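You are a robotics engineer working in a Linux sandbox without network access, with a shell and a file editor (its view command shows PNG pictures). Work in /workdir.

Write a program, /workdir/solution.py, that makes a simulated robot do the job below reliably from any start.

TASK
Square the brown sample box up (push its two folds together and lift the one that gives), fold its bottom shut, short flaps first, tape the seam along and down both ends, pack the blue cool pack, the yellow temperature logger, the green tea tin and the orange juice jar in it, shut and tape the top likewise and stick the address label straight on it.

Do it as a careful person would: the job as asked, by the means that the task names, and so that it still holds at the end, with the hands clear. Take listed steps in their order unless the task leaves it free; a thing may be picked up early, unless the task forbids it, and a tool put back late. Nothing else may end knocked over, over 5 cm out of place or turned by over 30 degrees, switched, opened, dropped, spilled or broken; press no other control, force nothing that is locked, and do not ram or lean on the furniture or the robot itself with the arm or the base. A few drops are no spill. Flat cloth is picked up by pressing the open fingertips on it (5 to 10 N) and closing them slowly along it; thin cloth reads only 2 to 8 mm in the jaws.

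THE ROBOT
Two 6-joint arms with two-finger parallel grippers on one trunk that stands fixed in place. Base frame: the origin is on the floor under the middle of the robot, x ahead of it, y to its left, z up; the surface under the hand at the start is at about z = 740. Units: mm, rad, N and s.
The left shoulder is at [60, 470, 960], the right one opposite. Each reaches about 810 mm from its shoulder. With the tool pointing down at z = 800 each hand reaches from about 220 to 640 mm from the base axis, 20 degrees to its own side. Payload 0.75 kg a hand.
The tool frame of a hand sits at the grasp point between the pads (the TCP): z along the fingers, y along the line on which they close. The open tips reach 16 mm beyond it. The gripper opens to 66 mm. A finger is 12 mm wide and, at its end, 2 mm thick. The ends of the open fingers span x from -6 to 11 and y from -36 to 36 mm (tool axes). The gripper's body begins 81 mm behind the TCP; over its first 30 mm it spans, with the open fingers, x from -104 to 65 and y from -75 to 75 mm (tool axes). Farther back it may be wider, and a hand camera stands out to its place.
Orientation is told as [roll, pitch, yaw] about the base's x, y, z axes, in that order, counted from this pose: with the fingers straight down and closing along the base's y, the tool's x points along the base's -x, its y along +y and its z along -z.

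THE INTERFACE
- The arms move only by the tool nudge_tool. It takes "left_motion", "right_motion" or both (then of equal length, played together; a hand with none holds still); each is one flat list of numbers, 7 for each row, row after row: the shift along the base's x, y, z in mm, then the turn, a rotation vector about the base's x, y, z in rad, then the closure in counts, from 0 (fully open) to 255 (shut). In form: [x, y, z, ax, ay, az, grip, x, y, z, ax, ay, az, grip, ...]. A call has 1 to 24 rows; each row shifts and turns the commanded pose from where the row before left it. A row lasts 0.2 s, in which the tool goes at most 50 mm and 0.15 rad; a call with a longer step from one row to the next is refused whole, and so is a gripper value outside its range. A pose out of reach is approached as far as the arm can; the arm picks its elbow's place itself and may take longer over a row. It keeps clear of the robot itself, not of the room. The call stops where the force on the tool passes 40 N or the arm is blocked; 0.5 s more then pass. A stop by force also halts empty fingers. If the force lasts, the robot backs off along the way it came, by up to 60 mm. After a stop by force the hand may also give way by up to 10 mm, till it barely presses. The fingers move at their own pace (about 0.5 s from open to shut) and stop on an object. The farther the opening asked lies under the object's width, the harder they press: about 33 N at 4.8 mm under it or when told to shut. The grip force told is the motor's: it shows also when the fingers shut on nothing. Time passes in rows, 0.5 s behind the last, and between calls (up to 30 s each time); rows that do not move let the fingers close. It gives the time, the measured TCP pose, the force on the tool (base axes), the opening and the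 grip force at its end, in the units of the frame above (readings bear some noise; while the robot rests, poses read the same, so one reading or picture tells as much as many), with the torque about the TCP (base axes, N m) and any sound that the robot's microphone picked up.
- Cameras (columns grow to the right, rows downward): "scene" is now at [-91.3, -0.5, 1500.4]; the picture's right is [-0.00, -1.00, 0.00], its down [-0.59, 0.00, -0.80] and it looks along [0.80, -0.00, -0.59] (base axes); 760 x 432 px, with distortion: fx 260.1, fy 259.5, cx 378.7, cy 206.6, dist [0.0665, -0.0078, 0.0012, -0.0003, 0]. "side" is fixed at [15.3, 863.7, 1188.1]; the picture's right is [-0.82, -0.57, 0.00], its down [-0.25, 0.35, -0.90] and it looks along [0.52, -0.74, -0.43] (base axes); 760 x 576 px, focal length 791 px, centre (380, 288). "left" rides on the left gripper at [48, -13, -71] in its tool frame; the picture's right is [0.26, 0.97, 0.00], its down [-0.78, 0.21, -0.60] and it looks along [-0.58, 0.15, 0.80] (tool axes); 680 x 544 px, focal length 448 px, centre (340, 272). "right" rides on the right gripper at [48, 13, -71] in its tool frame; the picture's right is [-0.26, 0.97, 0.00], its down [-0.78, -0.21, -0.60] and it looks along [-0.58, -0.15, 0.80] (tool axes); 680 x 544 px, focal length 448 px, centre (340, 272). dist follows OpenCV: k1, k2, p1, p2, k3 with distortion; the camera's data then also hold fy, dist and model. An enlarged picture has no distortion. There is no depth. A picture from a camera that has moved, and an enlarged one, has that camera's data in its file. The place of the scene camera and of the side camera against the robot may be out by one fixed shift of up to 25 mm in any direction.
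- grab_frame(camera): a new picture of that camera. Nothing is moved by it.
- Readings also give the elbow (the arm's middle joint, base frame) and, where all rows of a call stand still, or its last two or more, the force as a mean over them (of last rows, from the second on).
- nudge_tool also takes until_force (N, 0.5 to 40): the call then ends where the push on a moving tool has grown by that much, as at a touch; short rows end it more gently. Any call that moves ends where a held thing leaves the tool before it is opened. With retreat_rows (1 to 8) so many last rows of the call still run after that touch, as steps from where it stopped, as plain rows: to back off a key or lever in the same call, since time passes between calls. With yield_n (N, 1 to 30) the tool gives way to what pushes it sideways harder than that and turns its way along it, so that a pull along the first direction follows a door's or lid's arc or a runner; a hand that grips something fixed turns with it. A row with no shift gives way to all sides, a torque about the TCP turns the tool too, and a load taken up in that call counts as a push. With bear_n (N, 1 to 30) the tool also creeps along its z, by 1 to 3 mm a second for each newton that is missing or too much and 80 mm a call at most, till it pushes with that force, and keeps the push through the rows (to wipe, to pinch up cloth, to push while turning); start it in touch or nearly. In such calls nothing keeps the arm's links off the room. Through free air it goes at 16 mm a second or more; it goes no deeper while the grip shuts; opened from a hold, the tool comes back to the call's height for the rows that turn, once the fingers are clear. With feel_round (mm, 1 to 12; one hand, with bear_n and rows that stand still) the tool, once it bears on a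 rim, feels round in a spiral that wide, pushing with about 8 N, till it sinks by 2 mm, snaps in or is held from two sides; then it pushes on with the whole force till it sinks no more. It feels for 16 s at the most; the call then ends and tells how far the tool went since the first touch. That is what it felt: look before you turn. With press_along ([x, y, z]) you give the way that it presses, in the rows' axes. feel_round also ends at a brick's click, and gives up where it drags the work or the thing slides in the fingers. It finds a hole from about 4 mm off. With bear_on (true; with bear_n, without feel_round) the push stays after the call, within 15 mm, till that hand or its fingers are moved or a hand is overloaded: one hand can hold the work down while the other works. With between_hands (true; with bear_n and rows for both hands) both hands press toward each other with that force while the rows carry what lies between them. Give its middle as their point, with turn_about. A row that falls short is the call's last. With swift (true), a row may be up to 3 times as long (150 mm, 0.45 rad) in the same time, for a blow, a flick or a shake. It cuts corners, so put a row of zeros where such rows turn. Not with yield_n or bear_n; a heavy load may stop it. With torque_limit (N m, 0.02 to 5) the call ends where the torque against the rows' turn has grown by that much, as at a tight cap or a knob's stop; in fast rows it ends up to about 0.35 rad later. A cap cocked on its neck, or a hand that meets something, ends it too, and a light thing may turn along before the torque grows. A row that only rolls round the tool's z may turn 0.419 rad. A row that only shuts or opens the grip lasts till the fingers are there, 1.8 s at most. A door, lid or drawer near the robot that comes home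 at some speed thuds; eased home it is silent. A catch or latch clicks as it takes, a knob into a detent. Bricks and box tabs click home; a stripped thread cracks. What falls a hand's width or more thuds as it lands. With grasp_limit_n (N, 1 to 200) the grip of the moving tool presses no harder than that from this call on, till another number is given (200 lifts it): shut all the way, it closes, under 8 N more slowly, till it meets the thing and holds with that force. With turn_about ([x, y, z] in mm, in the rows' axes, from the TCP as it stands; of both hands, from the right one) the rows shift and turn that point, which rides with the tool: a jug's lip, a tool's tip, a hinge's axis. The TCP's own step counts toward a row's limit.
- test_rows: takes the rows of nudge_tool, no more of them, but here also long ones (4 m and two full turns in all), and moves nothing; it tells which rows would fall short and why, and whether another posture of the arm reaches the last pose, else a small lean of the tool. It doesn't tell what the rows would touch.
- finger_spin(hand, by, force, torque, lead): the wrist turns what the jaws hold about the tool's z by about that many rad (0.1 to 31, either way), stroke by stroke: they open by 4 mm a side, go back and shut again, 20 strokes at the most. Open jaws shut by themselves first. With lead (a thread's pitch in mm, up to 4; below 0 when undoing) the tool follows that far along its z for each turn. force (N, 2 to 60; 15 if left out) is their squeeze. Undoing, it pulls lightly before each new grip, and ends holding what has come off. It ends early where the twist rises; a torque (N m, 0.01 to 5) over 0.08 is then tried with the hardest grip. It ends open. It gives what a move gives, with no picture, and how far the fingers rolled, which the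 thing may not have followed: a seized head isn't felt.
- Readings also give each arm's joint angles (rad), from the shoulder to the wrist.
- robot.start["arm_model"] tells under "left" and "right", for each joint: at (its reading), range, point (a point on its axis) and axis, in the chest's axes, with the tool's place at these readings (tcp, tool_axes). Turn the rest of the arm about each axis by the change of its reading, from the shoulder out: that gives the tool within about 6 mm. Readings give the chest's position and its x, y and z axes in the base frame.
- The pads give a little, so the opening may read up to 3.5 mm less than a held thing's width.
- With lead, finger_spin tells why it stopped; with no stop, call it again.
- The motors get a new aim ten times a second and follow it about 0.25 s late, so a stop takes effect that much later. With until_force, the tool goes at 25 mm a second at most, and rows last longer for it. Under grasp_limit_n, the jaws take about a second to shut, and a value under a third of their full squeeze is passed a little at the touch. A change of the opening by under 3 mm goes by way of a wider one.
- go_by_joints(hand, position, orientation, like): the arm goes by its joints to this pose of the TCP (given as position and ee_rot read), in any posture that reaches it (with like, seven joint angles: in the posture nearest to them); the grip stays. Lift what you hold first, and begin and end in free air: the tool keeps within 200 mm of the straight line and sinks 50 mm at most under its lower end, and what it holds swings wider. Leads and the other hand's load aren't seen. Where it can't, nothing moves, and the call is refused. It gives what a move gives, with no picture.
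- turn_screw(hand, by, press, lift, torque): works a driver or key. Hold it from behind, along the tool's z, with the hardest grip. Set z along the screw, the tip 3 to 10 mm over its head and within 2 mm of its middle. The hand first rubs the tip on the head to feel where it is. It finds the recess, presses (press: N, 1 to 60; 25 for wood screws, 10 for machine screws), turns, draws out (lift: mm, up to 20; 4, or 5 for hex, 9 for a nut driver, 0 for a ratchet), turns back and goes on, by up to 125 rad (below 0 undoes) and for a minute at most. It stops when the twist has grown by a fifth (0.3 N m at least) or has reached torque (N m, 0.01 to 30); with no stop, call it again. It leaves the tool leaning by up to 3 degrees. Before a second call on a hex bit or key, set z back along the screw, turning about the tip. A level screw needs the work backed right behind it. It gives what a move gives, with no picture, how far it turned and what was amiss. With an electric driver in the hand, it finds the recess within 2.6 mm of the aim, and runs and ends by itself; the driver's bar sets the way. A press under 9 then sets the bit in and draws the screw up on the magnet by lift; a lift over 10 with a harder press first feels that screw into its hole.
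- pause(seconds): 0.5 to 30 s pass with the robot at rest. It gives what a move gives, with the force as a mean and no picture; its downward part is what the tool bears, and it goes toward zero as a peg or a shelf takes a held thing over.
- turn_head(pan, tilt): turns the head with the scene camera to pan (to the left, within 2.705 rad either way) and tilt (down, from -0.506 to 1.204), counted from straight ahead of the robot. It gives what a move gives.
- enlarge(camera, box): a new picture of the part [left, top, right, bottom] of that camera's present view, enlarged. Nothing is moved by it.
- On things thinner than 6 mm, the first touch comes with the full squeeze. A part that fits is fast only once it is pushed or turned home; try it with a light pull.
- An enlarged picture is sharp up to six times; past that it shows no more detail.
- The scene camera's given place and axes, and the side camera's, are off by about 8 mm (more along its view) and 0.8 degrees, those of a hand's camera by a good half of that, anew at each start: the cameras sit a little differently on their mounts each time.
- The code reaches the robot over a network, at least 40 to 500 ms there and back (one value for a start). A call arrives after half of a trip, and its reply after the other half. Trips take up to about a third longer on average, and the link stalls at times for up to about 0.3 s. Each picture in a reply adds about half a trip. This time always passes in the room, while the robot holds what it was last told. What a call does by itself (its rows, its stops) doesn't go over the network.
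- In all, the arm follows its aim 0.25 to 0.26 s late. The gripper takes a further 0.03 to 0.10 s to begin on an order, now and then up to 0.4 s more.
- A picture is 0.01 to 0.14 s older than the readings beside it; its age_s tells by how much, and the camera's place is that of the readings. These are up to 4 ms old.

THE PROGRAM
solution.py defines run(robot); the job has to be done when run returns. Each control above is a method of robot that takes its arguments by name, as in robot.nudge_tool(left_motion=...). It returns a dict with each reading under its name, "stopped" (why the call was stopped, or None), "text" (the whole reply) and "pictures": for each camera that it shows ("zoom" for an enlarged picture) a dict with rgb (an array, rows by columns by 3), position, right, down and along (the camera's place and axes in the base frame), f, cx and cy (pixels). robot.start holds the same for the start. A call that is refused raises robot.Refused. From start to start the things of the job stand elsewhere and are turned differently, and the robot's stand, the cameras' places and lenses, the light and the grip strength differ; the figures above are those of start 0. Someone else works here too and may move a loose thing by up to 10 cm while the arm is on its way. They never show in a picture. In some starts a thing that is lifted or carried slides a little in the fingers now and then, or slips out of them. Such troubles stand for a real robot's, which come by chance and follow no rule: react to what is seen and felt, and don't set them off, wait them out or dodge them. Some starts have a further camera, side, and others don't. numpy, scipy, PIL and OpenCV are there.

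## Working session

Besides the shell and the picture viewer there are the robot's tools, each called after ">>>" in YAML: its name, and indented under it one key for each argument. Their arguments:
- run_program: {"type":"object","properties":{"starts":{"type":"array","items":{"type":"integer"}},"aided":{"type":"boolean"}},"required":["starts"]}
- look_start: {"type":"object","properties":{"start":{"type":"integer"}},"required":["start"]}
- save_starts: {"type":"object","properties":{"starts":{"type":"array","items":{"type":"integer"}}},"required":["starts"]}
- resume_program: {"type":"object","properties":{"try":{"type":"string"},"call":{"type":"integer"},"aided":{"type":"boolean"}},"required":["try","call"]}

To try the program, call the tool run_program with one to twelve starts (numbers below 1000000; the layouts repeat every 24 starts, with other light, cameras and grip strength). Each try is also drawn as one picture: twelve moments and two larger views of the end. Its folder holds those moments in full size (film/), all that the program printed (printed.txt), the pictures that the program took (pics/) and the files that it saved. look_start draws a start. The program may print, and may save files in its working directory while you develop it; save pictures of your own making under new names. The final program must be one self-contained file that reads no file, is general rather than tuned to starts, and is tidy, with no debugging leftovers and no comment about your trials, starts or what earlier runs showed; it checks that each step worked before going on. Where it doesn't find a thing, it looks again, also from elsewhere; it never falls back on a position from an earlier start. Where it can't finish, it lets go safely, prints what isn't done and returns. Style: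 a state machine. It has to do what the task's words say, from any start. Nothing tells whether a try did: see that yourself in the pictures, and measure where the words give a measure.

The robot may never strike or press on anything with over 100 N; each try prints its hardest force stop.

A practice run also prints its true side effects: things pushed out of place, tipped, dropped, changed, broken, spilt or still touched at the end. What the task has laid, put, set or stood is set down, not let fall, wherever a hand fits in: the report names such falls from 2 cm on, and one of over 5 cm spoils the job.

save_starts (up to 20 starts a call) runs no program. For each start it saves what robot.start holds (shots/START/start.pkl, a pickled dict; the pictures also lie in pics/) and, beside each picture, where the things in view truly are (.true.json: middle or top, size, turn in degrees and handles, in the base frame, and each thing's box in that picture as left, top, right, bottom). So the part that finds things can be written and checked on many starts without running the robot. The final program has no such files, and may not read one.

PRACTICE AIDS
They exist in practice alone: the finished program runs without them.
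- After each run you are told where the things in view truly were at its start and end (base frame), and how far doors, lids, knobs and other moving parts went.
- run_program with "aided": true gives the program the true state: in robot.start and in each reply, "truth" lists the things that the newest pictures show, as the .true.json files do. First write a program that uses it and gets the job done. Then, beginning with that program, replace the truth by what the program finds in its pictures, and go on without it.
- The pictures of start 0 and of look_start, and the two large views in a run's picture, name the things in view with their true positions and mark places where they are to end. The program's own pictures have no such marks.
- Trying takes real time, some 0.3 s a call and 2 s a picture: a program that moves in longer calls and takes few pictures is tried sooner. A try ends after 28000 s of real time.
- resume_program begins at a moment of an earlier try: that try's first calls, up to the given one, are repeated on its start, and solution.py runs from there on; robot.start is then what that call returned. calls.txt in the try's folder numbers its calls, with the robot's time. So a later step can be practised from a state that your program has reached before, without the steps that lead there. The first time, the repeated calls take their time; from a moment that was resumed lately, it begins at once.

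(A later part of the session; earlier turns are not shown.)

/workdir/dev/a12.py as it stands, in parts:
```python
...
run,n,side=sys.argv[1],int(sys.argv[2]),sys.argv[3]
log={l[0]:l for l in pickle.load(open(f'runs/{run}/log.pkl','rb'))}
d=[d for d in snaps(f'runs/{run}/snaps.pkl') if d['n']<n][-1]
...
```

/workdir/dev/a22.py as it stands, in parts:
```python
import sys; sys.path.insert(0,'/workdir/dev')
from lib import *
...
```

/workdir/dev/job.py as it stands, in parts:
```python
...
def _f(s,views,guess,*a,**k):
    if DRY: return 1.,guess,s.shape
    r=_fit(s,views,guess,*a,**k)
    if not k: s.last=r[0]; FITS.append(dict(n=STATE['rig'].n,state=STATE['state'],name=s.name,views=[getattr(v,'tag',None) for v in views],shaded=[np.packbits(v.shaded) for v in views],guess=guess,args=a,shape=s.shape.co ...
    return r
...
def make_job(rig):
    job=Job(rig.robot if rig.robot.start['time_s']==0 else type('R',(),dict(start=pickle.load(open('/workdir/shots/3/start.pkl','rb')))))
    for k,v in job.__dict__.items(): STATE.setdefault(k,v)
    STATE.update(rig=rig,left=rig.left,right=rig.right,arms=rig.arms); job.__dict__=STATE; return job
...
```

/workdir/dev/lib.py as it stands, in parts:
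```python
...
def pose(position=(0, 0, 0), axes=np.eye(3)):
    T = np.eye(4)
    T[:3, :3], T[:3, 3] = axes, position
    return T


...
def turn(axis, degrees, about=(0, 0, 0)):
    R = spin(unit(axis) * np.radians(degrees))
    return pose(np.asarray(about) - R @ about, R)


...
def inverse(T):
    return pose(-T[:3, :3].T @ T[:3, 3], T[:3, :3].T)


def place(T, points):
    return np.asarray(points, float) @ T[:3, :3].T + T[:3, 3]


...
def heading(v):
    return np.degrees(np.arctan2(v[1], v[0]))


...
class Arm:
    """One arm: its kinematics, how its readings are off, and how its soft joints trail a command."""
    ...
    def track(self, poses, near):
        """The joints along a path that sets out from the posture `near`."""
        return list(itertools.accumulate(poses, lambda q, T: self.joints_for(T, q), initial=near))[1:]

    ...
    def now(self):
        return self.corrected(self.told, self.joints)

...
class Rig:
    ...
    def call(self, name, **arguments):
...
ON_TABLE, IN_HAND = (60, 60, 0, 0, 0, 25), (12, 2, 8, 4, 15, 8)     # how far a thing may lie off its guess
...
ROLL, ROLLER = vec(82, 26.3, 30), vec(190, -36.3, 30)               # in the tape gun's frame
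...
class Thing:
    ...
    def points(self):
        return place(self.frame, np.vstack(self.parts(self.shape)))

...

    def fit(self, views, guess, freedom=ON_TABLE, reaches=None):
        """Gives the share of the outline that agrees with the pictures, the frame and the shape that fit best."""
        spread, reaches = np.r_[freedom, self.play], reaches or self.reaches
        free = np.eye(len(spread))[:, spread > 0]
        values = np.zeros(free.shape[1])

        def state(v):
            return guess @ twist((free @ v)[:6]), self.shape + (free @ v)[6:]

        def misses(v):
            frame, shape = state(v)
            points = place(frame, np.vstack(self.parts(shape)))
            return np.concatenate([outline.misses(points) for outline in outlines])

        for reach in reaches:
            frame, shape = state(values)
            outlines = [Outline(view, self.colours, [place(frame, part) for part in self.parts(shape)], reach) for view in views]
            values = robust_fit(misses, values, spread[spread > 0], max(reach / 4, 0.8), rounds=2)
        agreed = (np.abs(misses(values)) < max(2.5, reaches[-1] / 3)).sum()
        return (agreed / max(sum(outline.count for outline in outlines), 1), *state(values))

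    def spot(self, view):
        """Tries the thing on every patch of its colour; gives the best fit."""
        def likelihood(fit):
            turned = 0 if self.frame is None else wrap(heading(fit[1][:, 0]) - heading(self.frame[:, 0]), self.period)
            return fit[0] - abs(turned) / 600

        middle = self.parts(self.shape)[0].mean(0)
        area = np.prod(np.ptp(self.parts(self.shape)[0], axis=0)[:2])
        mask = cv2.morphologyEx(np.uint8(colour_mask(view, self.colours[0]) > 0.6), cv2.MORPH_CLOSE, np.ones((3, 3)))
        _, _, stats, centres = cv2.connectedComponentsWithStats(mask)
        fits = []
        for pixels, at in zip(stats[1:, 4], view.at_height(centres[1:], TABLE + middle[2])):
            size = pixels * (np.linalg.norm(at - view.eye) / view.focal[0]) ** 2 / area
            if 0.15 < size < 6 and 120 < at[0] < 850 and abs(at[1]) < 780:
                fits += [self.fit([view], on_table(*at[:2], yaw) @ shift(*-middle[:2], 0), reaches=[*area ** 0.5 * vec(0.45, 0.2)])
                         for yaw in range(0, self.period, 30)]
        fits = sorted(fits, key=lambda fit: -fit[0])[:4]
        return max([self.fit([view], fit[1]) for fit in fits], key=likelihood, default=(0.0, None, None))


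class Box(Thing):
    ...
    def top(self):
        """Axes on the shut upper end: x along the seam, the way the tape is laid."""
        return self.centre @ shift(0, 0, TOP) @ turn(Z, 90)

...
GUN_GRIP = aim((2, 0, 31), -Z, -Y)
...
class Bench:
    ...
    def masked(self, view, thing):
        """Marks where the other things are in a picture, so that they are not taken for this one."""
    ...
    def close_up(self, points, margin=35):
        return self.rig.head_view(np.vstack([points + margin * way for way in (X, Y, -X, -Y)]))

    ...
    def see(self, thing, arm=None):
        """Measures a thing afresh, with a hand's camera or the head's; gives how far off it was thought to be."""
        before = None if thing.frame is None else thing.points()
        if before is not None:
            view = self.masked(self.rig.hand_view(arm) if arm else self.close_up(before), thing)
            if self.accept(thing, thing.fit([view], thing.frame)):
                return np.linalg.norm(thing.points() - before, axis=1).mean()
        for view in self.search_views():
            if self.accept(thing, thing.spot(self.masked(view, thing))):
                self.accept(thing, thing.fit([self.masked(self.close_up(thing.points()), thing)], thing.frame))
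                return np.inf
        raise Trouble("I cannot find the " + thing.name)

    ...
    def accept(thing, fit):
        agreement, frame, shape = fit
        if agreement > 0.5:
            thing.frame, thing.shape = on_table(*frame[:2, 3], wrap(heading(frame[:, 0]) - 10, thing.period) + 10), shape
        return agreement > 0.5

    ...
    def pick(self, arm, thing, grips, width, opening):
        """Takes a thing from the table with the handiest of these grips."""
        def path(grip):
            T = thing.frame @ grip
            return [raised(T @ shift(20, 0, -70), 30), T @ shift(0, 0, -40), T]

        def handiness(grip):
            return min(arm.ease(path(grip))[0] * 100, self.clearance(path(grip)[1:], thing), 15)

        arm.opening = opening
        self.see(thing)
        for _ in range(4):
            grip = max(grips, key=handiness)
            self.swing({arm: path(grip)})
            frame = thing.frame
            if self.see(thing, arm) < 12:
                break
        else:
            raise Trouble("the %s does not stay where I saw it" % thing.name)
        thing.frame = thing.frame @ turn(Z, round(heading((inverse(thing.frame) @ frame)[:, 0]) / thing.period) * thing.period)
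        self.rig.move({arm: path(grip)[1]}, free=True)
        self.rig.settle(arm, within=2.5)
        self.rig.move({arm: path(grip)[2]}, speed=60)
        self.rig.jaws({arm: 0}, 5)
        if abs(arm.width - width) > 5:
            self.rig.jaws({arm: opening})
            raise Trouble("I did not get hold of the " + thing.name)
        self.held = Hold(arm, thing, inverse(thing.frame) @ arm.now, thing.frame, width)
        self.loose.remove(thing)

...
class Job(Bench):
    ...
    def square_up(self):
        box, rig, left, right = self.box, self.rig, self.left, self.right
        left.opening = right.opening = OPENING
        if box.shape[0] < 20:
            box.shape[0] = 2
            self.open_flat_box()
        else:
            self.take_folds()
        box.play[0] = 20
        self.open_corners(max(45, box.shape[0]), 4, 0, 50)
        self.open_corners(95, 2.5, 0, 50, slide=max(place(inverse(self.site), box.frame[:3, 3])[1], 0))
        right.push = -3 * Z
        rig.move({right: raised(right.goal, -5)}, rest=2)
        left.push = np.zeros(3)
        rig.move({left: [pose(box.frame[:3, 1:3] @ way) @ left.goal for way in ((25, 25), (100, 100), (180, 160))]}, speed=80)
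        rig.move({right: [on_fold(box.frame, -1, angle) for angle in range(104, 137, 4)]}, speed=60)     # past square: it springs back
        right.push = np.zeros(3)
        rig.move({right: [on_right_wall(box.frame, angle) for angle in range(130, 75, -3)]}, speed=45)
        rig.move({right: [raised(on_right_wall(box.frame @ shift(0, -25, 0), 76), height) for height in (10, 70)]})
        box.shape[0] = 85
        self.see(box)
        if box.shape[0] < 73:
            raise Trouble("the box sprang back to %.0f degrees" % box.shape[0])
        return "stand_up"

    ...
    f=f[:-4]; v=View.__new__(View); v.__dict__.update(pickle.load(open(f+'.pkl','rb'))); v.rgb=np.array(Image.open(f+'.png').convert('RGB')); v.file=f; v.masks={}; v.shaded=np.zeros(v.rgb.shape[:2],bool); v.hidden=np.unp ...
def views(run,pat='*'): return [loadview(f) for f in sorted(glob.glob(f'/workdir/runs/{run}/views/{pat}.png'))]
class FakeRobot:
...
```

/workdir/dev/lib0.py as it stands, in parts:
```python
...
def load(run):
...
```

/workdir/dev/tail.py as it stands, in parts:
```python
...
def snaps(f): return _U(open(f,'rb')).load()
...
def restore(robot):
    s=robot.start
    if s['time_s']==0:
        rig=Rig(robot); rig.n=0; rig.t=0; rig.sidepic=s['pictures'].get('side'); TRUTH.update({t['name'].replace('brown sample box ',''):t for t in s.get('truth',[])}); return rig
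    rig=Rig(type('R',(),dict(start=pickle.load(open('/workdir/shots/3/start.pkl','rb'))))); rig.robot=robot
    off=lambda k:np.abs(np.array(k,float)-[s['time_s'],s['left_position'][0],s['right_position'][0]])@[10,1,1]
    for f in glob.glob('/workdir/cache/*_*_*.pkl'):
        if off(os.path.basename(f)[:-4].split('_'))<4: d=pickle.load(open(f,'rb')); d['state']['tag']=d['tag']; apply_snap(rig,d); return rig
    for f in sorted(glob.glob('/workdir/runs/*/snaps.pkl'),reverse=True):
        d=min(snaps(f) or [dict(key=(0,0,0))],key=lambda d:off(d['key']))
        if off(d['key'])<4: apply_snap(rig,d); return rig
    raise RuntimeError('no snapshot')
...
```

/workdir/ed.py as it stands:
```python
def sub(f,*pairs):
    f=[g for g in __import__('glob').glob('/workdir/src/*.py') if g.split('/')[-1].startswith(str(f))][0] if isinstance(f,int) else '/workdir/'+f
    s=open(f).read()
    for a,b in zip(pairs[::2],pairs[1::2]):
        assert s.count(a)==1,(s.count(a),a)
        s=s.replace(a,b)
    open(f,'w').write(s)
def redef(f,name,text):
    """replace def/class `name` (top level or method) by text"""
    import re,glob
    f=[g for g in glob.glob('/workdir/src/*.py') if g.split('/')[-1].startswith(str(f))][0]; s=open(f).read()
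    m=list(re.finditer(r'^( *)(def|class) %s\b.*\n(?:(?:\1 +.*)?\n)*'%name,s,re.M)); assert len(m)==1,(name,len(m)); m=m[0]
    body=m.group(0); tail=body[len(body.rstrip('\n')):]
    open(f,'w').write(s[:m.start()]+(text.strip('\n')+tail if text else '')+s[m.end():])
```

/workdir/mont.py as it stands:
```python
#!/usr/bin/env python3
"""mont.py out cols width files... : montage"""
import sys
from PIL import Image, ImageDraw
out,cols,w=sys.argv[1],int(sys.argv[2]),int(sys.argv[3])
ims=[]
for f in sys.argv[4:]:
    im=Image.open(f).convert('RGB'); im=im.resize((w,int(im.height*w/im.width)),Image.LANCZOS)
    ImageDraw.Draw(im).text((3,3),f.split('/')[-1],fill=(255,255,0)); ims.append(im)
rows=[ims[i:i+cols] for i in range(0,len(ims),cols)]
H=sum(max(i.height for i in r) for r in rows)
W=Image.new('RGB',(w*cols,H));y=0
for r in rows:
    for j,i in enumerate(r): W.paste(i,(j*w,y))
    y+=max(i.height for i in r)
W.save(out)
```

```bash
cd /workdir
cat > /tmp/e.py <<'E'
import sys; sys.path.insert(0,'/workdir')
from ed import *
sub(60,'''speed=60)     # past square: it springs back
''','''speed=60)
        rig.call("pause", seconds=6.5)              # held past square, the creases take a set
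''','box.shape[0] = 85','box.shape[0] = 88',
'if self.accept(thing, thing.fit([view], thing.frame)):','if self.accept(thing, thing.track(view)):',
'self.accept(thing, thing.fit([self.masked(self.close_up(thing.points()), thing)], thing.frame))','self.accept(thing, thing.track(self.masked(self.close_up(thing.points()), thing)))')
sub(50,'freedom=ON_TABLE, reaches=None):','freedom=ON_TABLE, reaches=None, dice=None):',
'        values = np.zeros(free.shape[1])\n','        values = np.zeros(free.shape[1]) if dice is None else dice.normal(0, np.r_[spread[:6] / 4, self.play]) @ free\n',
'''    def spot(self, view):
''','''    def track(self, view):
        """The best fit near where the thing was last known to be."""
        best, dice = self.fit([view], self.frame), np.random.default_rng(0)
        for _ in range(8):
            if best[0] < 0.85:
                best = max(best, self.fit([view], self.frame, dice=dice), key=lambda fit: fit[0])
        return best

    def spot(self, view):
''')
sub('dev/job.py','''    if not k: s.last=r[0]; FITS''','''    if not k or 'dice' in k and r[0]>s.last: s.last=r[0]; FITS''')
E
python3 /tmp/e.py && ./b dev/job.py; grep == runs/042_start*/notes.txt
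```

```text
runs/042_start0/notes.txt:== survey lying call 0 t 0 cpu 1
runs/042_start0/notes.txt:== make_room lying call 46 t 72 cpu 8
runs/042_start0/notes.txt:== square_up lying call 48 t 73 cpu 8
runs/042_start3/notes.txt:== survey lying call 0 t 0 cpu 1
runs/042_start3/notes.txt:== make_room lying call 46 t 83 cpu 9
runs/042_start3/notes.txt:== square_up lying call 56 t 101 cpu 11
runs/042_start3/notes.txt:== stand_up lying call 77 t 149 cpu 12
runs/042_start9/notes.txt:== survey lying call 0 t 0 cpu 1
runs/042_start9/notes.txt:== make_room lying call 46 t 68 cpu 11
runs/042_start9/notes.txt:== square_up lying call 56 t 81 cpu 11
```

>>> run_program:
  starts: [3,0,9]
  aided: true

```text
start 3: the program ran to its end; ended at 219 s after 114 calls; force stops 0; side effects: none; picture: runs/045_start3/film.png
truly, at the start (base frame, mm): brown sample box middle [415.0, 170.0, 742.0], turned -90.0 degrees; blue cool pack middle [585.0, 454.0, 752.0], turned 176.0 degrees; brown sample box inside top [370.0, 170.0, 828.0], turned -90.0 degrees; yellow temperature logger middle [416.0, 466.0, 750.0], turned -163.0 degrees; green tea tin middle [301.0, 328.0, 760.0], turned 100.0 degrees; orange juice jar middle [407.0, 358.0, 770.0], turned 14.0 degrees; address label middle [410.0, -390.0, 815.0], turned -90.0 degrees; brown sample box back bottom flap middle [321.0, 0.0, 752.0], turned to 0.0 degrees (shut 90.0, open 0.0); brown sample box back wall middle [415.0, 0.0, 752.0], turned to 178.0 degrees (shut 90.0, open 0.0); brown sample box back top flap middle [509.0, 0.0, 752.0], turned to 0.0 degrees (shut 90.0, open 0.0); brown sample box front bottom flap middle [321.0, 170.0, 742.0], turned to 0.0 degrees (shut 90.0, open 0.0); brown sample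 box left bottom flap middle [325.0, 205.0, 749.0], turned to 0.0 degrees (shut 90.0, open 0.0); brown sample box left wall middle [415.0, 205.0, 749.0], turned to 2.0 degrees (shut 90.0, open 0.0); red tape gun middle [424.0, -233.0, 769.0], turned 5.0 degrees; brown sample box front top flap middle [509.0, 170.0, 742.0], turned to 0.0 degrees (shut 90.0, open 0.0); brown sample box left top flap middle [505.0, 205.0, 749.0], turned to 0.0 degrees (shut 90.0, open 0.0)
truly, at the end (base frame, mm): brown sample box middle [510.0, 32.0, 915.0], turned -97.0 degrees; blue cool pack middle [585.0, 454.0, 752.0], turned 176.0 degrees; brown sample box inside top [554.0, 27.0, 829.0], turned -97.0 degrees; yellow temperature logger middle [416.0, 466.0, 750.0], turned -163.0 degrees; green tea tin middle [301.0, 328.0, 760.0], turned 100.0 degrees; orange juice jar middle [407.0, 358.0, 770.0], turned 14.0 degrees; address label middle [410.0, -390.0, 815.0], turned -90.0 degrees; label feeder middle [436.0, -390.0, 777.0], turned -90.0 degrees; brown sample box left top flap middle [434.0, 160.0, 828.0], turned to -0.0 degrees (shut 90.0, open 0.0); red tape gun middle [424.0, -233.0, 769.0], turned 5.0 degrees
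truly, parts that move: brown sample box back bottom flap turns from 90 (shut) to 0 (open) degrees: 0 at the start, 0 to 0 on the way, 0 at the end; brown sample box back wall turns from 90 (shut) to 0 (open) degrees: 178 at the start, 45 to 178 on the way, 92.4 at the end; brown sample box back top flap turns from 90 (shut) to 0 (open) degrees: 0 at the start, 0 to 0.6 on the way, 0.6 at the end; brown sample box front bottom flap turns from 90 (shut) to 0 (open) degrees: 0 at the start, 0 to 0.9 on the way, 0.9 at the end; brown sample box left bottom flap turns from 90 (shut) to 0 (open) degrees: 0 at the start, 0 to 0 on the way, 0 at the end; brown sample box left wall turns from 90 (shut) to 0 (open) degrees: 2 at the start, 2 to 135 on the way, 87.6 at the end; brown sample box front top flap turns from 90 (shut) to 0 (open) degrees: 0 at the start, 0 to 1.5 on the way, 1.5 at the end; brown sample box left top flap turns from 90 (shut) to 0 (open) degrees: 0 at the start, 0 to 0 on the way, -0 at the end
ended in fold_short_flaps bottom call 114
EXC Trouble('I cannot find the box') [('main', 1840), ('fold_short_flaps', 1523), ('bring_box', 1357), ('_s', 1810), ('see', 1218)]
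real 171 cpu 17

start 0: the program ran to its end; ended at 185 s after 106 calls; force stops 0; side effects: parcel is still touched; picture: runs/045_start0/film.png
truly, at the start (base frame, mm): brown sample box middle [489.0, 138.0, 742.0], turned -100.0 degrees; blue cool pack middle [582.0, 355.0, 752.0], turned 25.0 degrees; brown sample box inside top [445.0, 146.0, 828.0], turned -100.0 degrees; yellow temperature logger middle [520.0, 529.0, 750.0], turned -2.0 degrees; green tea tin middle [444.0, 345.0, 760.0], turned -58.0 degrees; orange juice jar middle [375.0, 510.0, 770.0], turned 165.0 degrees; address label middle [561.0, -421.0, 815.0], turned -66.0 degrees; brown sample box back bottom flap middle [367.0, -13.0, 752.0], turned to 0.0 degrees (shut 90.0, open 0.0); brown sample box right bottom flap middle [364.0, -48.0, 745.0], turned to -0.0 degrees (shut 90.0, open 0.0); brown sample box back wall middle [459.0, -29.0, 752.0], turned to 178.0 degrees (shut 90.0, open 0.0); brown sample box back top flap middle [551.0, -45.0, 752.0], turned to 0.0 degrees (shut 90.0, open 0.0); brown sample box front bottom flap middle [396.0, 155.0, 742.0], turned to 0.0 degrees (shut 90.0, open 0.0); brown sample box left bottom flap middle [406.0, 189.0, 749.0], turned to 0.0 degrees (shut 90.0, open 0.0); brown sample box left wall middle [495.0, 173.0, 749.0], turned to 2.0 degrees (shut 90.0, open 0.0); brown sample box front top flap middle [581.0, 122.0, 742.0], turned to 0.0 degrees (shut 90.0, open 0.0); brown sample box left top flap middle [583.0, 157.0, 749.0], turned to 0.0 degrees (shut 90.0, open 0.0)
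truly, at the end (base frame, mm): brown sample box middle [184.0, 17.0, 819.0], turned -90.0 degrees; blue cool pack middle [582.0, 355.0, 752.0], turned 25.0 degrees; brown sample box inside top [238.0, 17.0, 900.0], turned -90.0 degrees; yellow temperature logger middle [520.0, 529.0, 750.0], turned -2.0 degrees; green tea tin middle [444.0, 345.0, 760.0], turned -58.0 degrees; orange juice jar middle [375.0, 510.0, 770.0], turned 165.0 degrees; address label middle [561.0, -421.0, 815.0], turned -66.0 degrees; brown sample box left bottom flap middle [216.0, 135.0, 940.0], turned to -0.0 degrees (shut 90.0, open 0.0); brown sample box right bottom flap middle [216.0, -108.0, 940.0], turned to -0.0 degrees (shut 90.0, open 0.0); brown sample box left wall middle [260.0, 135.0, 861.0], turned to 87.2 degrees (shut 90.0, open 0.0); label feeder middle [585.0, -411.0, 777.0], turned -66.0 degrees; brown sample box right wall middle [260.0, -108.0, 861.0], turned to 87.2 degrees (shut 90.0, open 0.0)
truly, parts that move: brown sample box back bottom flap turns from 90 (shut) to 0 (open) degrees: 0 at the start, 0 to 0.1 on the way, 0.1 at the end; brown sample box right bottom flap turns from 90 (shut) to 0 (open) degrees: -0 at the start, -0 to -0 on the way, -0 at the end; brown sample box back wall turns from 90 (shut) to 0 (open) degrees: 178 at the start, 45 to 178 on the way, 92.6 at the end; brown sample box back top flap turns from 90 (shut) to 0 (open) degrees: 0 at the start, 0 to 9 on the way, 1.3 at the end; brown sample box front bottom flap turns from 90 (shut) to 0 (open) degrees: 0 at the start, 0 to 0.1 on the way, 0 at the end; brown sample box left bottom flap turns from 90 (shut) to 0 (open) degrees: 0 at the start, 0 to 0 on the way, -0 at the end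; brown sample box left wall turns from 90 (shut) to 0 (open) degrees: 2 at the start, 2 to 135 on the way, 87.2 at the end; brown sample box front top flap turns from 90 (shut) to 0 (open) degrees: 0 at the start, 0 to 1 on the way, 1 at the end
ended in stand_up bottom call 106
EXC Trouble('I cannot find the box') [('main', 1840), ('stand_up', 1517), ('_s', 1810), ('see', 1218)]
real 160 cpu 15

start 9: the program ran to its end; ended at 583 s after 353 calls; force stops 0; side effects: parcel juice is still touched; picture: runs/045_start9/film.png
truly, at the start (base frame, mm): brown sample box middle [380.0, 17.0, 742.0], turned -94.0 degrees; blue cool pack middle [487.0, 307.0, 752.0], turned 177.0 degrees; brown sample box inside top [336.0, 20.0, 828.0], turned -94.0 degrees; yellow temperature logger middle [428.0, 439.0, 750.0], turned 36.0 degrees; green tea tin middle [298.0, 250.0, 760.0], turned 47.0 degrees; orange juice jar middle [451.0, 192.0, 770.0], turned 19.0 degrees; address label middle [454.0, -576.0, 815.0], turned -57.0 degrees; brown sample box back bottom flap middle [274.0, -146.0, 752.0], turned to 0.0 degrees (shut 90.0, open 0.0); brown sample box left wall middle [383.0, 52.0, 749.0], turned to 2.0 degrees (shut 90.0, open 0.0); brown sample box left bottom flap middle [293.0, 58.0, 749.0], turned to 0.0 degrees (shut 90.0, open 0.0); brown sample box back wall middle [368.0, -153.0, 752.0], turned to 178.0 degrees (shut 90.0, open 0.0); brown sample box front bottom flap middle [287.0, 24.0, 742.0], turned to 0.0 degrees (shut 90.0, open 0.0); brown sample box left top flap middle [472.0, 45.0, 749.0], turned to 0.0 degrees (shut 90.0, open 0.0); brown sample box front top flap middle [474.0, 10.0, 742.0], turned to 0.0 degrees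 (shut 90.0, open 0.0); brown sample box back top flap middle [461.0, -160.0, 752.0], turned to 0.0 degrees (shut 90.0, open 0.0)
truly, at the end (base frame, mm): brown sample box middle [464.0, -15.0, 792.0], turned -92.0 degrees; blue cool pack middle [372.0, -13.0, 759.0], turned 89.0 degrees; brown sample box inside top [378.0, -12.0, 748.0], turned -92.0 degrees; yellow temperature logger middle [375.0, -12.0, 781.0], turned 91.0 degrees; green tea tin middle [433.0, -10.0, 764.0], turned -153.0 degrees; orange juice jar middle [317.0, -10.0, 820.0], turned 1.0 degrees; address label middle [454.0, -576.0, 815.0], turned -57.0 degrees; brown sample box back wall middle [291.0, -9.0, 792.0], turned to 90.0 degrees (shut 90.0, open 0.0); brown sample box back bottom flap middle [334.0, -10.0, 742.0], turned to 90.0 degrees (shut 90.0, open 0.0); brown sample box back top flap middle [267.0, -8.0, 879.0], turned to -33.9 degrees (shut 90.0, open 0.0); brown sample box right bottom flap middle [375.0, -90.0, 745.0], turned to 89.8 degrees (shut 90.0, open 0.0); brown sample box left bottom flap middle [380.0, 67.0, 745.0], turned to 89.8 degrees (shut 90.0, open 0.0); brown sample box front bottom flap middle [421.0, -13.0, 742.0], turned to 90.0 degrees (shut 90.0, open 0.0); brown sample box right wall middle [373.0, -134.0, 792.0], turned to 90.0 degrees (shut 90.0, open 0.0); brown sample box left wall middle [382.0, 110.0, 792.0], turned to 90.0 degrees (shut 90.0, open 0.0); brown sample box right top flap middle [374.0, -134.0, 882.0], turned to -0.0 degrees (shut 90.0, open 0.0)
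truly, parts that move: brown sample box back bottom flap turns from 90 (shut) to 0 (open) degrees: 0 at the start, 0 to 90.3 on the way, 90 at the end; brown sample box left wall turns from 90 (shut) to 0 (open) degrees: 2 at the start, 2 to 134.5 on the way, 90 at the end; brown sample box left bottom flap turns from 90 (shut) to 0 (open) degrees: 0 at the start, 0 to 158.8 on the way, 89.8 at the end; brown sample box back wall turns from 90 (shut) to 0 (open) degrees: 178 at the start, 45.5 to 178 on the way, 90 at the end; brown sample box front bottom flap turns from 90 (shut) to 0 (open) degrees: 0 at the start, 0 to 90.3 on the way, 90 at the end; brown sample box left top flap turns from 90 (shut) to 0 (open) degrees: 0 at the start, 0 to 0 on the way, 0 at the end; brown sample box front top flap turns from 90 (shut) to 0 (open) degrees: 0 at the start, -68.3 to 2.6 on the way, -32.8 at the end; brown sample box back top flap turns from 90 (shut) to 0 (open) degrees: 0 at the start, -70.5 to 0.9 on the way, -33.9 at the end
ended in pack top call 353
EXC Trouble('the left arm does not reach') [('main', 1840), ('pack', 1671), ('set_down', 1326), ('move', 391)]
real 501 cpu 27
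```

```bash
cd /workdir && ./tw 045_3 77 95; ./tw 045_0 66 82; sed -n '/== take_gun/,$p' runs/045_start9/notes.txt | cut -c1-150
```

```text
77 nudge 158 bw=88 lw=92 rw=92 |  box [363, 8, 742] yaw -83 tilt 0 
78 enlar 0 bw=88 lw=92 rw=92 |  box [363, 8, 742] yaw -83 tilt 0 
79 nudge 161 bw=88 lw=92 rw=92 |  box [363, 8, 742] yaw -83 tilt 0 
80 nudge 162 bw=88 lw=92 rw=92 |  box [364, 8, 742] yaw -83 tilt 0 
81 nudge 164 bw=88 lw=92 rw=92 |  box [364, 8, 742] yaw -83 tilt 0 
82 nudge 166 bw=90 lw=90 rw=90 |  box [349, 8, 826] yaw -83 tilt 10 
83 nudge 168 bw=91 lw=89 rw=89 |  box [271, 7, 865] yaw -85 tilt 63 
84 nudge 169 bw=90 lw=90 rw=90 |  box [265, 9, 921] yaw -87 tilt 93 
85 nudge 171 bw=90 lw=90 rw=90 |  box [286, 16, 975] yaw -89 tilt 123 
86 nudge 172 bw=90 lw=90 rw=90 |  box [291, 16, 943] yaw -90 tilt 123 
87 nudge 174 bw=90 lw=90 rw=90 |  box [307, 16, 958] yaw -89 tilt 134 
88 nudge 176 btf=1 ftf=2 lw=88 rw=88 |  box [510, 32, 915] yaw -97 tilt 180 
89 enlar 0 btf=1 ftf=2 lw=88 rw=88 |  box [510, 32, 915] yaw -97 tilt 180 
90 pause 178 btf=1 ftf=2 lw=88 rw=88 |  box [510, 32, 915] yaw -97 tilt 180 
91 enlar 0 btf=1 ftf=2 lw=88 rw=88 |  box [510, 32, 915] yaw -97 tilt 180 
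92 enlar 0 btf=1 ftf=2 lw=88 rw=88 |  box [510, 32, 915] yaw -97 tilt 180 
93 nudge 184 btf=1 bw=92 fbf=1 ftf=2 rw=88 |  box [510, 32, 915] yaw -97 tilt 180 
94 go_by 185 btf=1 bw=92 fbf=1 ftf=2 rw=88 |  box [510, 32, 915] yaw -97 tilt 180 
95 nudge 189  |  box [510, 32, 915] yaw -97 tilt 180 
66 pause 123 bw=89 lw=91 rw=91 |  box [468, 14, 742] yaw -98 tilt 0 
67 nudge 125 bw=89 lw=91 rw=91 |  box [468, 14, 742] yaw -98 tilt 0 
68 nudge 128 bw=89 lw=91 |  box [468, 14, 742] yaw -98 tilt 0 
69 go_by 129 bw=89 lw=91 |  box [468, 14, 742] yaw -98 tilt 0 
70 nudge 131 bw=89 lw=91 rw=91 |  box [468, 14, 742] yaw -98 tilt 0 
71 enlar 0 bw=89 lw=91 rw=91 |  box [468, 14, 742] yaw -98 tilt 0 
72 nudge 133 bw=89 lw=91 rw=91 |  box [468, 14, 742] yaw -98 tilt 0 
73 nudge 134 bw=89 lw=91 rw=91 |  box [470, 14, 742] yaw -98 tilt 0 
74 nudge 136 bw=88 lw=92 rw=92 |  box [471, 14, 742] yaw -98 tilt 0 
75 nudge 138 bw=88 lw=92 rw=92 |  box [472, 15, 828] yaw -98 tilt 0 
76 nudge 139 bw=89 lw=91 rw=91 |  box [356, 21, 859] yaw -96 tilt 58 
77 nudge 141 bw=88 lw=92 rw=92 |  box [314, 13, 912] yaw -93 tilt 89 
78 nudge 142 bw=88 lw=92 rw=92 |  box [301, 8, 963] yaw -91 tilt 118 
79 nudge 144 btf=9 bw=90 lw=90 rw=90 |  box [303, 12, 932] yaw -92 tilt 116 
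80 nudge 145 btf=8 bw=91 lw=89 rw=89 |  box [303, 13, 934] yaw -91 tilt 116 
81 nudge 147 btf=1 bw=92 ltf=1 lw=88 rw=88 |  box [184, 16, 819] yaw -90 tilt 61 
82 enlar 0 btf=1 bw=92 ltf=1 lw=88 rw=88 |  box [184, 16, 819] yaw -90 tilt 61 
== take_gun bottom call 141 t 250 cpu 18
  142 see tape gun q 0.85 moved 0.4 [ 458.1 -355.2] -10.8  no truth
  144 see tape gun q 0.74 moved 2.9 [ 461.  -355.3] -10.6  true off [-8.2 -1.1  0. ] [-8.8 -1.8  0. ] tilt 0
== tape bottom call 149 t 265 cpu 19
  154 held tape gun q 0.15 [0. 0. 0. 0. 0. 0.] w 21.7 true off [-8.6  0.6  2.7] [-8.3  0.8  2.8] tilt 90
    155 roll [-160  -52  120]  -> [-160.4    0.9  -46. ] w 21.7 q4 -0.90
    160 roll [-135.7  -52.   120. ]  -> [-133.8   -0.3  -60.7] w 21.7 q4 -0.88
  ! 161 ['heard: rip']
    161 press r 7N off [-6.3  5.5 -4.7] F [11.5 -1.6 -7.3]
  ! 162 ['heard: rip']
    162 roll [-135.7    0.   115. ] (7.5, 0) -> [-122.2   -2.7   -5.7] w 22.4 q4 -0.77
    163 roll [-114   20  100]  -> [-111.5    0.2   14.1] w 21.7 q4 -0.62
  ! 164 ['heard: rip']
    164 roll [-112   12  100] (0, -5) -> [-110.2    0.7    3.4] w 21.7 q4 -0.64
  ! 165 ['heard: rip, rip, rip']
    165 roll [-15  12  85] (2, -5) -> [-3.8  1.9  2.2] w 21.7 q4 -0.45
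    169 press l 12N off [ 0.1 -4.7 -1.7] F [-7.8  5.7 21. ]
  ! 170 ['heard: rip, rip']
  ! 171 ['heard: rip']
    171 roll [112  12  45] (2, -5) -> [135.1   5.5 -13.2] w 21.7 q4 -0.75
    172 roll [126  16  38]  -> [132.4   1.4   8.9] w 21.7 q4 -0.81
    173 roll [140.7   8.   32. ]  -> [147.5   0.7   0. ] w 21.7 q4 -0.86
    174 roll [135.3  14.4  32. ]  -> [141.8  -0.9   3. ] w 21.7 q4 -0.85
    175 roll [134.4  18.4  32. ]  -> [141.1  -0.3   6.1] w 21.7 q4 -0.84
    176 roll [138.7  -7.   30. ]  -> [144.3   2.4 -14.2] w 21.7 q4 -0.89
    177 roll [134.3  -1.3  30. ]  -> [140.1   0.2 -12.6] w 21.7 q4 -0.87
    178 roll [133.1   3.2  30. ]  -> [137.7   1.9 -11. ] w 21.7 q4 -0.87
    179 roll [133.9   6.4  30. ]  -> [140.5   0.4  -6.3] w 21.7 q4 -0.86
    180 press r 8N off [14.8 -5.3 -1. ] F [-0.3  2.8 -8.1]
    181 roll [130.9 -38.6  30. ] (-7.5, 0) -> [107.2  -6.8 -12.6] w 22.9 q4 -0.94
  ! 182 ['heard: snap']
    182 roll [150 100  75]  -> [156.   -1.3  91.8] w 22.2 q4 -0.49
== return_gun bottom call 184 t 332 cpu 19
  189 held tape gun q 0.05 [0. 0. 0. 0. 0. 0.] w 22.2 true off [ -1.3  -2.2 -17.7] [ 6.5 -2.8 19.1] tilt 23
== check_tape bottom call 195 t 349 cpu 20
  197 see box q 0.87 moved 3.2 [358.  -20.4] 56.3 [90. 90. 90. 90. 90.] br[-87.4   0.5  -1.3] 
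== turn_over bottom call 200 t 360 cpu 20
  201 see box q 0.84 moved 0.8 [357.7 -20.7] 56.0 [90. 90. 90. 90. 90.] br[-87.   -0.   -1.3] ba[87.2 -1.5 -1.3] ri[  -1.1 -123.1   -1.3] bbf=90 bw=90
  208 see box q 0.85 moved 0.6 [357.8 -20.7] 56.3 [90. 90. 90. 90. 90.] br[-87.1   0.4  -1.3] ba[87.1 -1.9 -1.3] le[  2.4 120.7  -1.3] ri[  -1.8 -123.
    211 press l 6N off [-3.7 -0.2 -1. ] F [-10.4   8.5   0.7] r 6N off [ 5.6 -2.5 -2.2] F [14.9 -1.7 -3.5]
    217 press l 0N off [5.9 4.1 8.9] F [ 3.1  3.4 12.2] r 0N off [1.5 0.4 1.4] F [-1.3 -3.6  9.2]
  219 see box q 0.79 moved 24.4 [378.9  -6.8] -9.4 [90. 90. 90. 90. 90.] br[-88.5  -0.5  -1.3] ba[84.9 -1.7 -1.3] le[ -0.9 121.1  -1.3] ri[  -2.8 -123
  224 see box q 0.78 moved 0.1 [378.8  -6.9] -9.4 [90. 90. 90. 90. 90.] br[-88.5  -0.4  -1.3] ba[85.  -1.7 -1.3] le[ -0.7 121.2  -1.3] ri[  -2.7 -123.
    227 press l 6N off [ 2.5  3.4 -0.9] F [-4.  15.8  1.8] r 6N off [ 1.9 -4.5 -0.9] F [ -5.3 -16.8   4.3]
    233 press l 0N off [ 2.8  4.2 -3.5] F [0.2 4.  2.2] r 0N off [ 1.5 -3.1  0.8] F [-0.5 -3.8  4.8]
  235 see box q 0.98 moved 4.8 [362.9  -9.7] -1.8 [90. 90. 90. 90. 90.] br[-87.5  -0.8  -1.3] ba[86.6 -1.  -1.3] le[  0.2 120.6  -1.3] ri[  -1.1 -122.
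  240 see box q 0.98 moved 0.3 [363.2  -9.7] -1.8 [90. 90. 90. 90. 90.] br[-87.7  -0.8  -1.3] ba[86.3 -1.  -1.3] le[ -0.1 120.7  -1.3] ri[  -1.3 -122.
    243 press l 6N off [ 1.9  2.3 -1. ] F [-5.4 15.7  4.1] r 6N off [ 1.7 -1.5 -0.5] F [ -5.  -15.3   3. ]
    252 press l 0N off [4.4 1.8 2.4] F [-2.9 10.9  8.6] r 0N off [ 2.8 -3.7  0.2] F [ -4.8 -12.6   6.6]
  254 see box q 0.95 moved 3.4 [369.5 -10.5] 0.1 [89.9  2.2  0.   0.2  0.7] br[85.9 -1.1 -0.5] ba[-88.1  -0.   -0.5] le[ -0.3 121.4  -0.5] ri[  -1.8 -
== spread_flaps top call 255 t 446 cpu 22
  256 see box q 0.92 moved 0.1 [369.5 -10.5] 0.1 [89.9  2.2  0.   0.2  0.7] br[86.  -1.1 -0.5] ba[-88.   -0.1  -0.5] le[ -0.3 121.4  -0.5] ri[  -1.7 -
  259 see box q 0.99 moved 0.2 [369.4 -10.4] 0.1 [89.9  2.4  0.   0.3  1. ] br[86.  -1.1 -0.5] ba[-88.   -0.3  -0.5] le[ -0.4 121.3  -0.5] ri[  -1.6 -
  264 see box q 0.85 moved 5.3 [371.3 -10.2] -1.9 [ 90.  -27.6 -34.8   0.3   0.7] br[86.2 -1.4 -0.5] 
== pack top call 265 t 466 cpu 23
  266 see cool pack q 1.00 moved 1.1 [480.1 307.9] -2.4  true off [ 1.6 -0.3 12. ] yaw -0.9 tilt 0
  268 see cool pack q 1.00 moved 1.2 [480.4 309. ] -2.7  true off [ 1.3 -1.5 12. ] yaw -0.5 tilt 0
  274 see box q 0.88 moved 0.3 [371.2 -10.4] -1.8 [ 89.9 -27.8 -34.9  -0.    0.9] br[86.3 -1.4 -0.5] ba[-86.8  -0.1  -0.5] le[  0.9 121.3  -0.5] bbf=9
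  276 held cool pack q 0.98 [ 1.   2.2 -1.1  1.7  0.8 -1.1] w 53.2 true off [-2.4 -0.5 13.1] yaw -0.3 tilt 1
== pack top call 288 t 495 cpu 24
  289 see temperature logger q 1.00 moved 1.7 [420. 439.] 35.8  true off [ 3.  -1.3 10. ] yaw -0.1 tilt 0
  291 see temperature logger q 1.00 moved 1.1 [420.5 440. ] 35.6  true off [ 2.  -1.8 10. ] yaw 0.2 tilt 0
  301 see box q 0.88 moved 0.1 [371.2 -10.4] -1.7 [ 89.9 -27.7 -35.    0.    0.9] br[86.3 -1.4 -0.5] ba[-86.8  -0.   -0.5] le[  1.  121.3  -0.5] bbf=9
  303 held temperature logger q 0.99 [ 1.6 -0.9  0.7  1.8  0.4 -2.2] w 39.0 true off [-0.9 -1.8 10. ] yaw 2.4 tilt 1
== pack top call 315 t 529 cpu 25
  316 see tea tin q 0.91 moved 8.5 [290.7 250.3] 15.9  true off [ 2.   0.4 20. ] yaw 30.9 tilt 0
  318 see tea tin q 0.88 moved 1.9 [289.9 250.1] 19.7  true off [ 2.8  0.2 20. ] yaw 27.1 tilt 0
  325 see box q 0.88 moved 0.2 [371.1 -10.4] -1.7 [ 89.9 -28.2 -34.8   0.1   0.8] br[86.4 -1.4 -0.5] ba[-86.7   0.   -0.5] le[  1.2 121.4  -0.5] bbf=9
  327 held tea tin q 0.54 [-2.7 -0.5 -6.2  0.3  2.9 -0.5] w 50.4 true off [ 1.7  1.7 20.9] yaw 28.2 tilt 5
== pack top call 339 t 563 cpu 26
  340 see juice jar q 0.85 moved 1.2 [443.5 192.9] 20.9  true off [ 1.5 -0.9 30. ] yaw -2.1 tilt 0
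  342 see juice jar q 0.93 moved 0.9 [443.  192.5] 18.9  true off [ 2.2 -0.7 30. ] yaw -0.1 tilt 0
  349 see box q 0.89 moved 0.2 [371.2 -10.3] -1.8 [ 90.  -28.1 -34.6  -0.1   0.8] br[86.3 -1.4 -0.5] ba[-86.8  -0.1  -0.5] le[  1.  121.3  -0.5] bbf=9
  351 held juice jar q 0.54 [ 0.2  1.7  0.2 -1.5 -2.8 -2.5] w 43.1 true off [ 2.9 -0.9 29.6] yaw 3.0 tilt 1
```

```bash
cd /workdir && cat > gp <<'E'
#!/usr/bin/env python3
# gp run_start first last : true gun in hand / roller over the box
import sys,pickle,glob
sys.path.insert(0,'/workdir/dev')
import lib
from lib import *
r=glob.glob('/workdir/runs/'+sys.argv[1].replace('_','_start'))[0]
class U(pickle.Unpickler):
    def persistent_load(s,n): return getattr(lib,n)
S={d['n']:d for d in U(open(r+'/snaps.pkl','rb')).load()}
for n,name,k,rep,pics in pickle.load(open(r+'/log.pkl','rb')):
    if int(sys.argv[2])<=n<=int(sys.argv[3]) and n in S:
        d=S[n]; T={t['name']:t for t in rep.get('truth',[])}
        if 'red tape gun' not in T: continue
        t=T['red tape gun']; a=Arm.__new__(Arm); a.__dict__.update(d['arms'][1]); g=d['state']['gauge']; top=d['state']['box'].top
        G=a.now@inverse(GUN_GRIP); c,h=place(inverse(G)@g,[t['centre'],t['handles'][0]]); c0,h0=ROLL+(-33.8,-10,-1),ROLL+(-127.6,-26.6,-1)
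        v,v0=c-h,c0-h0; pitch=np.degrees(np.arctan2(v[2],v[0])); yaw=heading(v)-heading(v0)
        F=G@pose(h)@turn(Y,-pitch)@turn(Z,yaw)@pose(-h0)
        print(n,'handle off',h-h0,'pitch %.1f yaw %.1f'%(pitch,yaw),'tilt',t['tilt'],'roller read',place(inverse(top)@G,ROLLER),'true',place(inverse(top)@F,ROLLER),'F',top[:3,:3].T@a.force,'w',a.width,rep.get('heard') or '')
E
chmod +x gp; ./gp 045_9 145 192; ./fv 045_9:154,189; cp v/m.png v/m2.png; python3 mont.py v/m.png 3 560 runs/045_start9/views/019[79]*.png v/m2.png
```

```text
145 handle off [ -8.3  -2.3 -39.8] pitch -0.3 yaw 0.5 tilt 0 roller read [-460.1  172.9 -118.8] true [-453.   176.3 -160. ] F [-1.6 -0.5  2.3] w 50.3 
146 handle off [-8.7 -1.9  0.2] pitch -0.1 yaw 0.4 tilt 0 roller read [-460.7  172.6 -159.7] true [-453.   176.3 -159.8] F [-1.1 -1.1  3.1] w 50.3 
147 handle off [-7.6 -1.6  0.7] pitch -0.1 yaw 0.4 tilt 0 roller read [-460.6  172.8 -160.2] true [-453.8  175.8 -159.8] F [-0.4  0.9  5.3] w 21.7 
148 handle off [-7.6 -1.6  0.7] pitch -0.2 yaw -0.1 tilt 0 roller read [-462.9  173.    -7.6] true [-456.7  177.9   -7.7] F [ 0.3 -0.6 -8.7] w 21.7 
149 handle off [-8.1 -1.8 -0.1] pitch 0.4 yaw -0.1 tilt 0 roller read [-463.3  172.7   -6.5] true [-456.7  177.9   -5.2] F [-0.4 -1.2 -9. ] w 21.7 
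150 handle off [-4.1  2.5  2.4] pitch 0.2 yaw -0.0 tilt 62 roller read [-437.2  226.3    1.5] true [-435.2  225.2    6.7] F [-1.8 -1.2 -8.1] w 21.7 
152 handle off [-8.1  0.8  3.5] pitch -0.5 yaw 0.4 tilt 90 roller read [-178.2   -4.5   43.9] true [-181.9   -3.    51.2] F [-1.3 -2.6 -7.5] w 21.7 
155 handle off [-8.2  0.1  3.5] pitch -0.3 yaw -0.0 tilt 91 roller read [-160.4    0.6  -45.7] true [-164.5    2.9  -38.6] F [ 4.3  4.7 -1.6] w 21.7 
156 handle off [-7.9  0.1  3.5] pitch -0.4 yaw 0.2 tilt 91 roller read [-160.7   -0.5  -49.2] true [-165.5    1.5  -43. ] F [ 4.4  5.6 -2.3] w 21.7 
157 handle off [-8.   0.2  3.7] pitch -0.4 yaw -0.0 tilt 91 roller read [-161.3   -0.6  -49.9] true [-165.5    1.5  -43. ] F [ 3.7  4.1 -2.7] w 21.7 
158 handle off [-8.   0.2  3.8] pitch -0.4 yaw -0.0 tilt 91 roller read [-161.3   -0.8  -49.9] true [-165.5    1.5  -43. ] F [ 2.9  4.9 -2. ] w 21.7 
159 handle off [-8.1  0.1  3.4] pitch -0.5 yaw 0.0 tilt 90 roller read [-160.8   -0.8  -51. ] true [-164.9    0.7  -44. ] F [ 3.2  4.2 -3.2] w 21.7 
160 handle off [-7.5 -0.6  3.5] pitch -0.4 yaw 0.3 tilt 89 roller read [-133.8   -0.6  -60.4] true [-138.2    1.3  -54.5] F [-6.  -6.6 -7.7] w 21.7 
161 handle off [-7.3 -1.3  3.6] pitch -0.5 yaw 1.9 tilt 89 roller read [-127.5   -1.3  -56.4] true [-136.3    0.3  -54.5] F [-10.4  -5.2  -7.3] w 21.7 rip
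162 handle off [-6.7 -3.4  3.4] pitch -0.2 yaw 4.2 tilt 89 roller read [-122.2   -3.1   -5.4] true [-136.7   -0.8   -7.6] F [-6.2 -0.  -8.9] w 22.4 rip
163 handle off [-7.3 -1.1  3.9] pitch -0.7 yaw 1.9 tilt 90 roller read [-111.4   -0.2   14.4] true [-119.2    0.8   19.3] F [-4.5 -8.4 -5.3] w 21.7 
164 handle off [-7.   0.2  2.7] pitch -0.6 yaw 0.9 tilt 90 roller read [-110.1    0.4    3.7] true [-115.     0.8    9.4] F [-0.5  1.   3.9] w 21.7 rip
165 handle off [-7.5  0.1  2.3] pitch -0.3 yaw 0.6 tilt 89 roller read [-3.6  1.5  2.4] true [-5.9  2.3  9.8] F [-1.6 -6.5  0.1] w 21.7 rip, rip, rip
166 handle off [-7.4  0.6  2.2] pitch -0.3 yaw 0.7 tilt 89 roller read [-1.5  2.2  2.6] true [-4.5  3.   9.8] F [-0.6 -6.4 -0.9] w 21.7 
167 handle off [-7.4  1.5  2.5] pitch -0.5 yaw -0.3 tilt 89 roller read [-1.7  3.   2.6] true [-1.7  3.1 10.1] F [-0.8 -4.9 -0.8] w 21.7 
168 handle off [-7.4  0.9  2.8] pitch -0.9 yaw 0.4 tilt 89 roller read [-1.2  3.4  2.6] true [-3.4  2.4  9.8] F [-0.3 -4.  -1.2] w 21.7 
169 handle off [-7.6  0.9  2.7] pitch -0.9 yaw 0.2 tilt 89 roller read [-1.3  3.7  2.4] true [-2.8  2.4  9.9] F [-0.5 -4.4 -1.4] w 21.7 
171 handle off [-6.9  0.8 -0.1] pitch 0.2 yaw 1.0 tilt 89 roller read [135.3   5.2 -13. ] true [135.6   5.7  -4.9] F [-2.   5.3 -3.3] w 21.7 rip
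172 handle off [-6.7  2.5  0.1] pitch 0.4 yaw 0.1 tilt 90 roller read [132.6   1.    9. ] true [136.1   2.9  15.4] F [-5.9  6.  -4.1] w 21.7 
173 handle off [-6.3  2.1 -0.1] pitch 0.2 yaw 0.2 tilt 91 roller read [147.8   0.3   0.1] true [151.3   0.9   6. ] F [-7.3  6.4 -2.9] w 21.7 
174 handle off [-6.9  2.1  0.1] pitch 0.1 yaw 0.1 tilt 90 roller read [142.1  -1.3   3. ] true [146.5  -0.9   8.8] F [ 8.  -8.1 -6.7] w 21.7 
175 handle off [-6.2  2.4  0.3] pitch 0.0 yaw 0.1 tilt 90 roller read [141.4  -0.6   6.1] true [145.1  -0.4  11.8] F [ 1.2 -0.4 -7.9] w 21.7 
176 handle off [-6.5  2.1 -0.3] pitch 0.2 yaw 0.0 tilt 91 roller read [144.6   2.  -14.1] true [148.9   2.4  -8.7] F [-0.7 -0.4 -0.9] w 21.7 
177 handle off [-6.1  2.   0. ] pitch -0.1 yaw 0.4 tilt 90 roller read [140.5  -0.1 -12.6] true [143.7  -0.4  -6.5] F [ 6.  -6.1 -8.1] w 21.7 
178 handle off [-7.1  1.6 -0. ] pitch 0.5 yaw 0.4 tilt 90 roller read [138.    1.6 -11. ] true [142.4   3.5  -4.7] F [ 1.4 -0.8 -8.5] w 21.7 
179 handle off [-6.8  2.3 -0.4] pitch 0.3 yaw -0.0 tilt 90 roller read [140.8   0.1  -6.3] true [145.5   0.8  -0.9] F [ 0.4 -1.7 -8.3] w 21.7 
180 handle off [-6.5  2.3 -0.5] pitch 0.6 yaw 0.0 tilt 90 roller read [118.9  -4.4   5.4] true [123.7  -2.6  10.5] F [ 1.8 -2.1 -8.1] w 21.7 
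181 handle off [-7.2 -3.  -0.4] pitch 0.3 yaw 5.9 tilt 92 roller read [107.5  -7.2 -12.6] true [103.6  -5.2   8.9] F [ 2.3 -0.5  5.7] w 22.9 
182 handle off [-6.2  3.6  1.7] pitch -0.6 yaw -2.5 tilt 90 roller read [156.2  -1.7  92.1] true [164.5  -2.7  98.2] F [ 1.3 -1.9 -6.7] w 22.2 snap
183 handle off [-7.   3.3  1.7] pitch -0.4 yaw -1.8 tilt 90 roller read [156.1  -2.1  93.3] true [162.3  -2.  100.4] F [ 1.2 -2.  -6.7] w 22.2 
184 handle off [-6.3  3.4  2.1] pitch -0.8 yaw -1.9 tilt 90 roller read [155.9  -2.   94. ] true [162.   -3.3 100.3] F [ 2.1 -3.2 -6.3] w 22.2 
185 handle off [-5.3  3.6  1.4] pitch 0.1 yaw -0.5 tilt 101 roller read [-126.1  -13.1  244.5] true [-122.   -10.8  248.5] F [ 0.7 -0.3 -1. ] w 21.4 
187 handle off [ 6.8 -2.8 19.8] pitch -22.7 yaw 1.3 tilt 22 roller read [-461.5  172.8  -44.4] true [-451.5  173.9 -116. ] F [-0.3  0.1 -1.2] w 22.2 
190 handle off [ 1.1 -1.8  8.7] pitch -9.1 yaw 0.2 tilt 8 roller read [-461.5  169.  -131.2] true [-460.9  170.4 -160. ] F [-0.6 -0.7  2.3] w 21.9 
191 handle off [-1.2 -1.7  0.7] pitch -0.4 yaw 0.1 tilt 0 roller read [-460.1  170.1 -159.1] true [-459.6  171.8 -160.1] F [1.5 1.  2.7] w 21.9 
192 handle off [ 2.3 -0.4  8. ] pitch 0.7 yaw -0.0 tilt 0 roller read [-457.3  172.4 -170.7] true [-459.6  171.8 -159.6] F [0.5 0.3 2.3] w 35.5 
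```

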